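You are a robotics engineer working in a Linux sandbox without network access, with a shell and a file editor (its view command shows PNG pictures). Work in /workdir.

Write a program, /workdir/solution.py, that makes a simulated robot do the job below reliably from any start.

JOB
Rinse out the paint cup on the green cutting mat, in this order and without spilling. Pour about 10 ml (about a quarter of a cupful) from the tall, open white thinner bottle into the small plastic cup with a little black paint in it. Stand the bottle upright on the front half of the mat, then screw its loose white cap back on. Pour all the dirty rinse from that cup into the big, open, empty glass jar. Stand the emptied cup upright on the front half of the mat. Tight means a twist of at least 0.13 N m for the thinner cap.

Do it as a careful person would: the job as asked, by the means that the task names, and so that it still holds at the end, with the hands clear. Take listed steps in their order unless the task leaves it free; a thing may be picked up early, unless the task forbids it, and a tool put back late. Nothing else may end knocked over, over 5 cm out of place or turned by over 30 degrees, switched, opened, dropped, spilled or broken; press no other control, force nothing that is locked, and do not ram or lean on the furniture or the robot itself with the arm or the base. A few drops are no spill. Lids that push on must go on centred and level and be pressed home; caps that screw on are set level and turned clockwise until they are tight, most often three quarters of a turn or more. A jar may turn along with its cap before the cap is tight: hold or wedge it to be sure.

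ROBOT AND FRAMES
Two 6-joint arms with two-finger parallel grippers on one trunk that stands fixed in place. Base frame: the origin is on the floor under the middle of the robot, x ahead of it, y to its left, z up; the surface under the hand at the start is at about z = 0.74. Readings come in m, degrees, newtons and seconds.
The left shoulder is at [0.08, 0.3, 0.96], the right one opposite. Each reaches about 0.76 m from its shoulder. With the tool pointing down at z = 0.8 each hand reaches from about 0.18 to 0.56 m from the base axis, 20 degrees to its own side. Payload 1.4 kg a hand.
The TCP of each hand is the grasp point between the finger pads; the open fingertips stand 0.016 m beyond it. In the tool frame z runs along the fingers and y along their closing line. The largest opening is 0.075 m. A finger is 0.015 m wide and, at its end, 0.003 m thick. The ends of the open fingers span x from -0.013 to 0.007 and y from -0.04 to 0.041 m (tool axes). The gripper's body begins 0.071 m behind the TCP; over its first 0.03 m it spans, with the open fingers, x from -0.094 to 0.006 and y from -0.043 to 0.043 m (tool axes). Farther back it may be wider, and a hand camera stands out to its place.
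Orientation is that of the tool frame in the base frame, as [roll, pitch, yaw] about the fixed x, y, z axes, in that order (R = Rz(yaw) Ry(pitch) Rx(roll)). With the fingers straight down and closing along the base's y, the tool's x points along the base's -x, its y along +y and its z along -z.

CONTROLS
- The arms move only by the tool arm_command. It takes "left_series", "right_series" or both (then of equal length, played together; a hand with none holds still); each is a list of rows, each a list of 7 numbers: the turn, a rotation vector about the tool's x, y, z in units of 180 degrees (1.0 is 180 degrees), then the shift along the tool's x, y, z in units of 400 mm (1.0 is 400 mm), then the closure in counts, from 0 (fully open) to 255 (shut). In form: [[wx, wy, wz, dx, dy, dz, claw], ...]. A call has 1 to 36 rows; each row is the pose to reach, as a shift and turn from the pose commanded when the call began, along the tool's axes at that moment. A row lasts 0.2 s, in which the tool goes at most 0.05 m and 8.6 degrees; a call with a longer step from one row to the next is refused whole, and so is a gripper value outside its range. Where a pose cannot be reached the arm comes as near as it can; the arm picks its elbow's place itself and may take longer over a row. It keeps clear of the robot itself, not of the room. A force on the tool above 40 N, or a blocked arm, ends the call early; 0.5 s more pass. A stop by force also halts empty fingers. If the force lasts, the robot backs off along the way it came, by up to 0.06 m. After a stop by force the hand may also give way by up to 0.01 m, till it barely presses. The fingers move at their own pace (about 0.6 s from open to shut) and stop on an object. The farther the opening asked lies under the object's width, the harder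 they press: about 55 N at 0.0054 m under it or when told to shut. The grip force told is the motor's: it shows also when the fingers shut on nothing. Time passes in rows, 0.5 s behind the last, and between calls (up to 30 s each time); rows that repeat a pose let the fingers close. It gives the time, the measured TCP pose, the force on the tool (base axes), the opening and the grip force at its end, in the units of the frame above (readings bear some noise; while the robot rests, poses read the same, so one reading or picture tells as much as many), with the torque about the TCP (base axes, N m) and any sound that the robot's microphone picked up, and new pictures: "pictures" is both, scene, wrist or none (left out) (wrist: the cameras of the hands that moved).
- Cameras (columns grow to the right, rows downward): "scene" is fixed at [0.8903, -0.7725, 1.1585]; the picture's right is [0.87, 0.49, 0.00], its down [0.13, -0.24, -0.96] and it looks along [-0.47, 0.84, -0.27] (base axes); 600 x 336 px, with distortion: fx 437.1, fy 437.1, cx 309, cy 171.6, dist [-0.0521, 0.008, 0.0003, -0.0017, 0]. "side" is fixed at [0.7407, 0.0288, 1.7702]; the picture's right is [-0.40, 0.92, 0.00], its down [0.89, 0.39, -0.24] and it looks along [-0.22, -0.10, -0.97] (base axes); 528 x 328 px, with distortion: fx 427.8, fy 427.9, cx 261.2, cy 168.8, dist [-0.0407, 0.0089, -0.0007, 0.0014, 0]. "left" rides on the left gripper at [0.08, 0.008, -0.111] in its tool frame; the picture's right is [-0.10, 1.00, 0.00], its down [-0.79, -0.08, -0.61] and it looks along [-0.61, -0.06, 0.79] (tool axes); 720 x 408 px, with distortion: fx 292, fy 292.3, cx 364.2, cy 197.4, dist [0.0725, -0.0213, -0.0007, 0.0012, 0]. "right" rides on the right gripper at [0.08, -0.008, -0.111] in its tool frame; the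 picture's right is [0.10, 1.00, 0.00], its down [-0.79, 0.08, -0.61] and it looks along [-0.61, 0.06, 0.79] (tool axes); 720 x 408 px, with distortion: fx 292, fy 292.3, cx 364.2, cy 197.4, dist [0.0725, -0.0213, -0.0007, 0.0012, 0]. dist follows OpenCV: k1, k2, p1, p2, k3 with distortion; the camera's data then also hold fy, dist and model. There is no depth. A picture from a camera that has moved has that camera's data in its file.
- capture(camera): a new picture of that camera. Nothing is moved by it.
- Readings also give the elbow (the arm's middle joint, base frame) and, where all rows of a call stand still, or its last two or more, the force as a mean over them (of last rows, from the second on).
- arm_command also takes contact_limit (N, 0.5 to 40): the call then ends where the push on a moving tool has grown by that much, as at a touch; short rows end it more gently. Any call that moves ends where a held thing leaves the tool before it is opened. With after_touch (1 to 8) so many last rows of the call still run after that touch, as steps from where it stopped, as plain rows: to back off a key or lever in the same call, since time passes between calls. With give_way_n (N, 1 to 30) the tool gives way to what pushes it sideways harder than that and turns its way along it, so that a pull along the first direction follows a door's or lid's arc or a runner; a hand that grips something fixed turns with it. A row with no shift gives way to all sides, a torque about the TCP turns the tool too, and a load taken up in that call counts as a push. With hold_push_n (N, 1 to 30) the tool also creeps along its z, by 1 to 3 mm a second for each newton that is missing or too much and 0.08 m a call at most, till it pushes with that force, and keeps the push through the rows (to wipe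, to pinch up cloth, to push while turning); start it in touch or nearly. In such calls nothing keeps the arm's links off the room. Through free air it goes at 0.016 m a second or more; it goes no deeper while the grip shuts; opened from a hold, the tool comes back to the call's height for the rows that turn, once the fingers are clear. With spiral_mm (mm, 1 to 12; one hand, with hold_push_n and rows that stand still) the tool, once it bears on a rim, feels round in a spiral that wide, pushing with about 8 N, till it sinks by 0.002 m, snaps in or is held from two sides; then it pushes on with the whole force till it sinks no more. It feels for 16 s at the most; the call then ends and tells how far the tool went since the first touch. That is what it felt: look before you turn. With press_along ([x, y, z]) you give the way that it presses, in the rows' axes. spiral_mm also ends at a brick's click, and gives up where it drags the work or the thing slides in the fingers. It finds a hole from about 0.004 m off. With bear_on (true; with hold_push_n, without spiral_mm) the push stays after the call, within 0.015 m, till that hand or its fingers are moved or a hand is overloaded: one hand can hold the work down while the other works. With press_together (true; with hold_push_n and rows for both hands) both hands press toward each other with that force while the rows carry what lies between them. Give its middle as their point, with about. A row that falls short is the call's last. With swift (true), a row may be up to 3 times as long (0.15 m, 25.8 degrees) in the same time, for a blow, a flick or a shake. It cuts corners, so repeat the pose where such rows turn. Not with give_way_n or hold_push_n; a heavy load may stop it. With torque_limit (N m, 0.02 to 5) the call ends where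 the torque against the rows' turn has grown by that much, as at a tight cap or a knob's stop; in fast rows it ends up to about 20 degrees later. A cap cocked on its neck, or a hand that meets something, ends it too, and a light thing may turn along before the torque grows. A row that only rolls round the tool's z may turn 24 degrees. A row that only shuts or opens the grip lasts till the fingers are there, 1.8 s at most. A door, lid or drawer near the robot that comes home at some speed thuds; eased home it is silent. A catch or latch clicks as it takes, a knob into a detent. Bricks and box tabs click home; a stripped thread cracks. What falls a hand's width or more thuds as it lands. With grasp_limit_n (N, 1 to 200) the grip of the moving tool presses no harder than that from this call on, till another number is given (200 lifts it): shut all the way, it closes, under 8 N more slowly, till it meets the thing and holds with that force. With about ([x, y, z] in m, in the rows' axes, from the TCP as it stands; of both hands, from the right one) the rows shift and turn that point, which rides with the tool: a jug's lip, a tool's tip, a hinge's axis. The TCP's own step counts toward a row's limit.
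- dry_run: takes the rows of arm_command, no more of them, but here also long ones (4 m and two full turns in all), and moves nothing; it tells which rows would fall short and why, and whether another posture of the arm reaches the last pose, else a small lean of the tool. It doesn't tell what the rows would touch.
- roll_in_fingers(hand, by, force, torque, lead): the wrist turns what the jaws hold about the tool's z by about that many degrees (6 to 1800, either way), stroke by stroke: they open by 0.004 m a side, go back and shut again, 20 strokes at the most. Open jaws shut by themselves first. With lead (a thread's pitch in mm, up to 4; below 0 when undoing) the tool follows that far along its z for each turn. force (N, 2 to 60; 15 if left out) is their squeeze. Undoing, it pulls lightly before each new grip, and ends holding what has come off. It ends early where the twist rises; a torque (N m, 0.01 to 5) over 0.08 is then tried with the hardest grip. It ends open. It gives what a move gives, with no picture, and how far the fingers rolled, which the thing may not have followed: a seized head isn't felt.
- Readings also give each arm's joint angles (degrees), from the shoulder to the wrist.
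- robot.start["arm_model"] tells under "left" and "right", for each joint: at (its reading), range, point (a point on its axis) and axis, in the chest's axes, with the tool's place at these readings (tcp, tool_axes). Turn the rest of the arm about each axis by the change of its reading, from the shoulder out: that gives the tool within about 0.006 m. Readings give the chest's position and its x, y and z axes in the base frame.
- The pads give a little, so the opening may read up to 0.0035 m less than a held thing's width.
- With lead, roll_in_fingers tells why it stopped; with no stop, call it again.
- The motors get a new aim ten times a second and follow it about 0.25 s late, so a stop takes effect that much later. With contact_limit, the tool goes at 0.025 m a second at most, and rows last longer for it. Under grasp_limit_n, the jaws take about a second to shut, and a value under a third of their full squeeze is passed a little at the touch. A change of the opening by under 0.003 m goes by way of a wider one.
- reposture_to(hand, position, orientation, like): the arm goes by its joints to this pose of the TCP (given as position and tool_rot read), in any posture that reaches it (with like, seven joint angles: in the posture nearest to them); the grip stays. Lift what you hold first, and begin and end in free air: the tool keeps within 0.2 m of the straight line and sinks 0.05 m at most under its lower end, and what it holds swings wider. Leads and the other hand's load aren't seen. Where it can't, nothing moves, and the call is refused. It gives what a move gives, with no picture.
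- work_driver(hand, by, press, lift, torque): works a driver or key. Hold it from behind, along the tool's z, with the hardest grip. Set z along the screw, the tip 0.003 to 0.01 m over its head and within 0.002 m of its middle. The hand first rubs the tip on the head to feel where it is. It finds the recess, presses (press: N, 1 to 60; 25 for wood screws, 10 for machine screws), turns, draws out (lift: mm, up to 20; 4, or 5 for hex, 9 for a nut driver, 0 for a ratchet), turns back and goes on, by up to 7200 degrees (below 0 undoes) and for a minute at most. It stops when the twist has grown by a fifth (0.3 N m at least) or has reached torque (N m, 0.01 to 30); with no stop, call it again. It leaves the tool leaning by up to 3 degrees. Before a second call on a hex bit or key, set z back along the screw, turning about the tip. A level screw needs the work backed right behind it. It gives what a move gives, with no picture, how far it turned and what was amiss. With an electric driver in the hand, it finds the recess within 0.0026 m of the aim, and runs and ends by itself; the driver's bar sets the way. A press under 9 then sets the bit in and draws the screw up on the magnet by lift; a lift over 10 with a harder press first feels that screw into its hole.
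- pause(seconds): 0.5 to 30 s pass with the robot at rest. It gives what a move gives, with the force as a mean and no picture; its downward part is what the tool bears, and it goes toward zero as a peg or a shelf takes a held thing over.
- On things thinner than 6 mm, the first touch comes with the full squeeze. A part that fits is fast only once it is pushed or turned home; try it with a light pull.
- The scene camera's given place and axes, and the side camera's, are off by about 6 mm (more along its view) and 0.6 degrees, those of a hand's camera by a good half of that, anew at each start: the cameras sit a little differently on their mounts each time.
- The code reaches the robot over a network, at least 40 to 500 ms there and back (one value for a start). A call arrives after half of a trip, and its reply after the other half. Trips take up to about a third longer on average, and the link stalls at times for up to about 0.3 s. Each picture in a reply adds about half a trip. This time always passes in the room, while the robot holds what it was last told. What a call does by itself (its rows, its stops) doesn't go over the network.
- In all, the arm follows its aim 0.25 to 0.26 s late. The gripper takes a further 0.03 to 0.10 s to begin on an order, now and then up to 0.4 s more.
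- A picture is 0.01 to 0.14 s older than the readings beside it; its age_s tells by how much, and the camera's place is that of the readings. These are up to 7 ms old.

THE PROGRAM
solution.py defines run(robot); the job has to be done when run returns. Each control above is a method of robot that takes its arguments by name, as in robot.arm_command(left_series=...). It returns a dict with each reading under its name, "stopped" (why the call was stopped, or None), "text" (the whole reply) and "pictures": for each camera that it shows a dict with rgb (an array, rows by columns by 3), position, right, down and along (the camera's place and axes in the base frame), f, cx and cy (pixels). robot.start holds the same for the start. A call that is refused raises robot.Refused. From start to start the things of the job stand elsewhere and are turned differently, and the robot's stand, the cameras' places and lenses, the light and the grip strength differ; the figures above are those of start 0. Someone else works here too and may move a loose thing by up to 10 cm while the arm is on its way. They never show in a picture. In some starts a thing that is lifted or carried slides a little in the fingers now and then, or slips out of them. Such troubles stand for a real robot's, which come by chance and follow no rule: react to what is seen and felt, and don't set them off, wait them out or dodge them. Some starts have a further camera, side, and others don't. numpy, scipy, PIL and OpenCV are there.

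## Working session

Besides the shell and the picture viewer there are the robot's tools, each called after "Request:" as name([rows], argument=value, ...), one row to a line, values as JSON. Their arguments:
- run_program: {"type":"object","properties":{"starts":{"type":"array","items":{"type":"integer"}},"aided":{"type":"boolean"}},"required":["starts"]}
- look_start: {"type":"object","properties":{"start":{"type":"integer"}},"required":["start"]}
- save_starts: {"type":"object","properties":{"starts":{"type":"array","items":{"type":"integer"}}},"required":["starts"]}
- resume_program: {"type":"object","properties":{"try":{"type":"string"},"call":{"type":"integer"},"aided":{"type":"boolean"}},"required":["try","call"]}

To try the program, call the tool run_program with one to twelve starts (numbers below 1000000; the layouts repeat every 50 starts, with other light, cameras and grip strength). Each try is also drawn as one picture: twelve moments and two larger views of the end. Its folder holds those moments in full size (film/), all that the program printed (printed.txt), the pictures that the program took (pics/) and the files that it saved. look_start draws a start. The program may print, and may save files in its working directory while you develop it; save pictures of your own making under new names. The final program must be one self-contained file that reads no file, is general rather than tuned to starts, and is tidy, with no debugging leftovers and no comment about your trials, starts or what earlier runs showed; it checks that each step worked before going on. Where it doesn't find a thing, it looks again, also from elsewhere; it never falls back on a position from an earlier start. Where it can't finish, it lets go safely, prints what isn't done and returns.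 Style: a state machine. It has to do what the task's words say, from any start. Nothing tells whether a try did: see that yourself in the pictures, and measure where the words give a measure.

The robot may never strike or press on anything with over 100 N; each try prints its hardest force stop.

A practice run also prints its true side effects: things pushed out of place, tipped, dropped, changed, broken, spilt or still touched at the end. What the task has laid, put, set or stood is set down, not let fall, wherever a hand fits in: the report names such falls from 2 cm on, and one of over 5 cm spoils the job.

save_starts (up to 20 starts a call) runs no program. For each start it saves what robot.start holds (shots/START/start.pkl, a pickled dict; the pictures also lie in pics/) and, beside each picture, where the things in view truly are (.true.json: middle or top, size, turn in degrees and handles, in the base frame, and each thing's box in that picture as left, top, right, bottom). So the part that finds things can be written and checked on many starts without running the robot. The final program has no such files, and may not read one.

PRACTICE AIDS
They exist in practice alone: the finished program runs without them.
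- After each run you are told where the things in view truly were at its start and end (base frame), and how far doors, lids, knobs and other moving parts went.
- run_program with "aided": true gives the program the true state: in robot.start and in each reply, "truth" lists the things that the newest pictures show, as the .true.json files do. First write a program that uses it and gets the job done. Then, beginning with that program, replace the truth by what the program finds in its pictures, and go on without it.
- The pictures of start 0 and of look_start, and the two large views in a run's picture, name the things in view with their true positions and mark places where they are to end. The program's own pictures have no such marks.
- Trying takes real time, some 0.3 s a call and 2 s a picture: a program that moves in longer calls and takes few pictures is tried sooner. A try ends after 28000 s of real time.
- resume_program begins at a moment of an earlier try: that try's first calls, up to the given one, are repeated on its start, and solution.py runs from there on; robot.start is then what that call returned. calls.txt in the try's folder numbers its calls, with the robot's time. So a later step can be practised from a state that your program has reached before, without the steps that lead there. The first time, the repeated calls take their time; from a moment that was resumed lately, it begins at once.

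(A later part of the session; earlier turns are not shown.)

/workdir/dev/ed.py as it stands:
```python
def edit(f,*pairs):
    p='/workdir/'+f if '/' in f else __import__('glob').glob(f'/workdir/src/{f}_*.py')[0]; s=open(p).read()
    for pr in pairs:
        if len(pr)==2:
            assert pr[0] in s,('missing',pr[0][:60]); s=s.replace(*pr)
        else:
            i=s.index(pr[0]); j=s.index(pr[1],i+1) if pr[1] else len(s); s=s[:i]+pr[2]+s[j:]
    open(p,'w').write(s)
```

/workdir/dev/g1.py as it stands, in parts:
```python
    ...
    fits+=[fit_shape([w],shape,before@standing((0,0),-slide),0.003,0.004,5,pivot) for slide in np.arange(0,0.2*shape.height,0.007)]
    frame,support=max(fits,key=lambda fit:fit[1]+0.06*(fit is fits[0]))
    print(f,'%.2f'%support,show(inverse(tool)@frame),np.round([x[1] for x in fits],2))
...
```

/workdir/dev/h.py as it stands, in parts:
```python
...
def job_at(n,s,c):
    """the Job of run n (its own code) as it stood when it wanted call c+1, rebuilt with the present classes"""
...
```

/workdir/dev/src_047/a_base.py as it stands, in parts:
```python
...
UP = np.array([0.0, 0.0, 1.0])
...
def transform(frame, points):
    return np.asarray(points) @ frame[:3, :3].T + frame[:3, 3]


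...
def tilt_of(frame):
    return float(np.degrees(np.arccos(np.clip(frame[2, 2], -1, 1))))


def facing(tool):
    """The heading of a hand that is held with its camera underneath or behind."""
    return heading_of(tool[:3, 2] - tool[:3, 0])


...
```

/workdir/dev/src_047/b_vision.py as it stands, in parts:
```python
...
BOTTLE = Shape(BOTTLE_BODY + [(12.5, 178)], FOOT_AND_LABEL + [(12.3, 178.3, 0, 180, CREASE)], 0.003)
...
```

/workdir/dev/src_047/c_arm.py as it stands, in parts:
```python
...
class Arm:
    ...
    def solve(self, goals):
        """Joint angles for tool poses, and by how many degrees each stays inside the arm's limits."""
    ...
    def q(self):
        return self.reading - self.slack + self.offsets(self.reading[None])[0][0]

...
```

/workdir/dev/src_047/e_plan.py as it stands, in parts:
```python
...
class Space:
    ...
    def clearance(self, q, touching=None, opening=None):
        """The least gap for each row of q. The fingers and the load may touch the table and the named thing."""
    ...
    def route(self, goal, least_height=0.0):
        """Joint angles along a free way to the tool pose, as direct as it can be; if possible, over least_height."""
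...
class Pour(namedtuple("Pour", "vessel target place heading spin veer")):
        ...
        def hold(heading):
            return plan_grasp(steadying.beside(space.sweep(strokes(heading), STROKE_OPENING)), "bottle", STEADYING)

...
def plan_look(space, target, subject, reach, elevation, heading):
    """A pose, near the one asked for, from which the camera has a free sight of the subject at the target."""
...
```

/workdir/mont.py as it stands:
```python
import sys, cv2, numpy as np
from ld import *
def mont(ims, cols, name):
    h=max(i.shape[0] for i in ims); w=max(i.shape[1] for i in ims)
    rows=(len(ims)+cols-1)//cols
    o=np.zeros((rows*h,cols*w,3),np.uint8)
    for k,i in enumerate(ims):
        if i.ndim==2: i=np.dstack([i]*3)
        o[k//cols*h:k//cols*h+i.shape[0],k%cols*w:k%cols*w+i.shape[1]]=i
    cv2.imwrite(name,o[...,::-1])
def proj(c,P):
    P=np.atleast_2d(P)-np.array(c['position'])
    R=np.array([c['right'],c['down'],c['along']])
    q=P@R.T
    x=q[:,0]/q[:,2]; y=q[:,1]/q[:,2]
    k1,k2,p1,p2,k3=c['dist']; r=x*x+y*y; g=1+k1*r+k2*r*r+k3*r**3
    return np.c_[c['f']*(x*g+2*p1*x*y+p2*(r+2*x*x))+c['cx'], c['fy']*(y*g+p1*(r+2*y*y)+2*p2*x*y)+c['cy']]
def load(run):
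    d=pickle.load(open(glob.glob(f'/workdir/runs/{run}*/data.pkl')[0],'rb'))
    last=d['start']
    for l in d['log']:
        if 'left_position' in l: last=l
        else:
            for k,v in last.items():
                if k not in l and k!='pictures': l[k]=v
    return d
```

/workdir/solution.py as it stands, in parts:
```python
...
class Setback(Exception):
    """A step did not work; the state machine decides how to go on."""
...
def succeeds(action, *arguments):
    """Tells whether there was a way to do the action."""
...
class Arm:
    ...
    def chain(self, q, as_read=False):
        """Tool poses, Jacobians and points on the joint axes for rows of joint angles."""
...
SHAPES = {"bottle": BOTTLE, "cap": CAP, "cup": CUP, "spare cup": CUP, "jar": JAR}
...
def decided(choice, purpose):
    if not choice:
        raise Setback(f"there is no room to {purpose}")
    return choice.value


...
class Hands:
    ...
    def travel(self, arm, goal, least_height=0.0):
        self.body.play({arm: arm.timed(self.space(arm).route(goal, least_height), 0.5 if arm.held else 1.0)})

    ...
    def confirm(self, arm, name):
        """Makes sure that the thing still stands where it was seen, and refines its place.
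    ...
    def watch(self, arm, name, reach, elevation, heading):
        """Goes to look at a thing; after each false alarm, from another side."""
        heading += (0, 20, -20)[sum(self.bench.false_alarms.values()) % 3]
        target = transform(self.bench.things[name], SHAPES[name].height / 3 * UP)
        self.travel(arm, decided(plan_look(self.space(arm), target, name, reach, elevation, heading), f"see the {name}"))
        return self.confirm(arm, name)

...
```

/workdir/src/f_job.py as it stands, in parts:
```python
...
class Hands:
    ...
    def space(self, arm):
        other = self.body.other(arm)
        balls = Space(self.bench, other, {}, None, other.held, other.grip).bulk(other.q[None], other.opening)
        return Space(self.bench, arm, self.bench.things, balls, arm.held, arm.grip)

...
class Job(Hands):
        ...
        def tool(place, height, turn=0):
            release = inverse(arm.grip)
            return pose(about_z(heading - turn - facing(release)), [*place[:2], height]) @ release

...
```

```bash
cd /workdir/dev; cat > g2.py <<'E'
from h import *
j=job_at(49,819,159)
L,R=j.body.arms
c=j.capping; sp=j.space(L)
print(R.tool[:3,3],facing(R.tool))
b0=j.bench.things['bottle'].copy()
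for dh in (-24,-16,-8,0,8,16,24,32,40):
    target=transform(b0,BOTTLE.height/3*UP)
    ch=plan_look(sp,target,'bottle',0.26,25,facing(c.hold.tool)+dh)
    t=ch.value; q,m=L.solve(t)
    t0=time.time()
    try: r=sp.route(t); res='ok %.1f'%(sp.clearance(r).min()*1000)
    except Setback as e: res=str(e)
    print(dh,round(ch.merit*1000,1),(t@L.mount)[:3,3].round(3),round(facing(t)),round(tilt_of(t)-90),np.degrees(q[0]).round(),m.round(1),res,round(time.time()-t0,1))
print(np.degrees(L.limits))
E
timeout 500 python3 g2.py; grep -n "" ../runs/048_start819/calls.txt | sed -n '126,162p' | cut -d: -f2 | tr '\n' ';'; ls ../runs/048_start819/pics/*.png | sed 's/.*\///' | tr '\n' ' ' | cut -c700-1300
```

```text
[ 0.45577321 -0.07872898  0.22823742] -0.6948814371551891
-24 25.0 [0.31  0.107 0.169] -52 48 [ 42.  14. 118.   6.  83.  -7.] [28.2] ok 22.6 0.0
-16 24.2 [0.286 0.085 0.169] -19 48 [ 43.  13. 119.   9. 105.  19.] [28.] ok 22.6 0.0
-8 23.5 [0.265 0.059 0.169] -11 39 [ 49.   9. 123.   4. 118.  27.] [25.6] ok 22.6 0.0
0 22.8 [0.283 0.082 0.169] -18 48 [ 43.  13. 119.   9. 106.  20.] [28.] ok 22.6 0.0
8 22.0 [0.304 0.102 0.169] -50 48 [ 43.  14. 119.   6.  85.  -4.] [28.] ok 22.6 0.0
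16 21.2 [0.281 0.079 0.169] -17 48 [ 44.  13. 119.  10. 107.  21.] [28.1] ok 22.6 0.0
24 20.5 [0.301 0.099 0.169] -49 48 [ 44.  14. 119.   6.  86.  -3.] [28.] ok 22.6 0.0
32 20.5 [ 0.212 -0.097  0.144] 4 42 [ 67.  35.  88.  37. 134.  63.] [33.] there is no free way for the left arm 2.6
40 22.1 [ 0.217 -0.131  0.144] -13 42 [ 68.  42.  78.  28. 127.  45.] [28.1] there is no free way for the left arm 2.8
[[-148.  -88.    2.  -88.    2. -118.]
 [ 173.  118.  175.   88.  178.  118.]]
126 257.7 s dry_run;127 260.9 s arm_command;128 261.1 s capture;129 261.5 s capture;130 262.2 s dry_run;131 268.1 s arm_command;132 271.0 s dry_run;133 276.9 s arm_command;134 277.1 s capture;135 277.8 s dry_run;136 281.6 s arm_command;137 281.8 s capture;138 282.5 s dry_run;139 285.5 s arm_command;140 285.7 s capture;141 286.1 s dry_run;142 289.4 s arm_command;143 294.6 s dry_run;144 299.7 s arm_command;145 302.7 s dry_run;146 308.5 s arm_command;147 308.7 s capture;148 309.4 s dry_run;149 312.9 s arm_command;150 313.1 s capture;151 313.8 s dry_run;152 316.3 s arm_command;153 316.6 s capture;154 317.0 s dry_run;155 320.9 s arm_command;156 325.8 s dry_run;157 330.8 s arm_command;158 331.4 s dry_run;159 334.8 s arm_command;160 335.0 s capture;161 337.9 s dry_run;162 341.1 s arm_command; 159_left.png 162_left.png 166_left.png 174_left.png 177_left.png 181_left.png 189_left.png 192_left.png 195_left.png 199_right.png 203_right.png 219_right.png 290_left.png 296_right.png 299_right.png 306_right.png 311_right.png 312_left.png 317_right.png 318_right.png 321_right.png 327_right.png 330_left.png 333_right.png 344_right.png 349_right.png 352_left.png 353_right.png 
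```

```bash
cd /workdir/dev; rm -rf src_048; cp -r ../src src_048; cat > x.py <<'E'
from ed import edit
edit('f',
('''        """Goes to look at a thing; after each false alarm, from another side."""
        heading += (0, 20, -20)[sum(self.bench.false_alarms.values()) % 3]
        target = transform(self.bench.things[name], SHAPES[name].height / 3 * UP)
        self.travel(arm, decided(plan_look(self.space(arm), target, name, reach, elevation, heading), f"see the {name}"))
        return self.confirm(arm, name)
''','''        """Goes to look at a thing; after each false alarm, and where the way is barred, from another side."""
        target = transform(self.bench.things[name], SHAPES[name].height / 3 * UP)
        for aside in np.roll((0, 20, -20, 40, -40), -sum(self.bench.false_alarms.values())):
            choice = plan_look(self.space(arm), target, name, reach, elevation, heading + aside)
            if choice and succeeds(self.travel, arm, choice.value):
                return self.confirm(arm, name)
        raise Setback(f"there is no way to see the {name}")
'''),
('''        shape = SHAPES[arm.held]
        for _ in range(3):
''','''        shape = SHAPES[arm.held]
        # A slide must fit better by this much; the fit of a small outline is less steady.
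        margin = 0.025 if shape is BOTTLE else 0.06
        for _ in range(3):
'''),
('fit[1] + 0.06 * (fit is fits[0])','fit[1] + margin * (fit is fits[0])'),
('for ahead in (-1, -2, -3, 0, 1, 2, 3)','for ahead in (-1, -2, -3, -4, 0, 1, 2, 3)'))
E
python3 x.py; python3 final.py; diff sol_048.py ../solution.py
cat > g3.py <<'E'
from h import *
j=job_at(49,819,159); L,R=j.body.arms
j.body.play=lambda paths,**k: print('play',[(a.side,len(p),(a.chain(p[-1:])[0][0]@a.mount)[:3,3].round(3)) for a,p in paths.items()])
j.confirm=lambda arm,name: 'confirmed'
for dh in (0,32,40): print(dh,j.watch(L,'bottle',0.26,25,facing(j.capping.hold.tool)+dh))
E
timeout 400 python3 g3.py; sed -i 's/0.06\*(fit/0.025*(fit/' g1.py; python3 g1.py | tail -7
```

```text
2155 lines; long: []
1574,1575c1574
<         """Goes to look at a thing; after each false alarm, from another side."""
<         heading += (0, 20, -20)[sum(self.bench.false_alarms.values()) % 3]
---
>         """Goes to look at a thing; after each false alarm, and where the way is barred, from another side."""
1577,1578c1576,1580
<         self.travel(arm, decided(plan_look(self.space(arm), target, name, reach, elevation, heading), f"see the {name}"))
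<         return self.confirm(arm, name)
---
>         for aside in np.roll((0, 20, -20, 40, -40), -sum(self.bench.false_alarms.values())):
>             choice = plan_look(self.space(arm), target, name, reach, elevation, heading + aside)
>             if choice and succeeds(self.travel, arm, choice.value):
>                 return self.confirm(arm, name)
>         raise Setback(f"there is no way to see the {name}")
1582a1585,1586
>         # A slide must fit better by this much; the fit of a small outline is less steady.
>         margin = 0.025 if shape is BOTTLE else 0.06
1591c1595
<             frame, support = max(fits, key=lambda fit: fit[1] + 0.06 * (fit is fits[0]))
---
>             frame, support = max(fits, key=lambda fit: fit[1] + margin * (fit is fits[0]))
1690c1694
< SEARCH_PATTERN = 0.0011 * np.array([(aside, ahead) for aside in (0, 1, -1) for ahead in (-1, -2, -3, 0, 1, 2, 3)])
---
> SEARCH_PATTERN = 0.0011 * np.array([(aside, ahead) for aside in (0, 1, -1) for ahead in (-1, -2, -3, -4, 0, 1, 2, 3)])
play [('left', 13, array([0.283, 0.082, 0.169]))]
0 confirmed
play [('left', 14, array([0.292, 0.09 , 0.169]))]
32 confirmed
play [('left', 13, array([0.27 , 0.066, 0.169]))]
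40 confirmed
133 0.70 h 104.6 pitch 23.6 off 5.0 [0.7  0.7  0.7  0.5  0.5  0.44 0.41]
142 0.49 h 104.6 pitch 23.6 off 4.7 [0.49 0.49 0.49 0.38 0.37 0.35 0.29]
149 0.52 h 117.8 pitch 25.2 off 4.7 [0.46 0.44 0.52 0.51 0.51 0.32 0.26]
171 0.51 h 117.6 pitch 22.3 off 4.8 [0.51 0.52 0.52 0.34 0.34 0.28 0.27]
192 0.51 h 117.6 pitch 20.7 off 4.9 [0.51 0.51 0.51 0.35 0.33 0.27 0.27]
213 0.54 h 117.7 pitch 19.9 off 5.0 [0.54 0.54 0.54 0.33 0.33 0.29 0.29]
215 0.54 h 117.7 pitch 19.8 off 4.9 [0.54 0.54 0.54 0.33 0.33 0.29 0.29]
```

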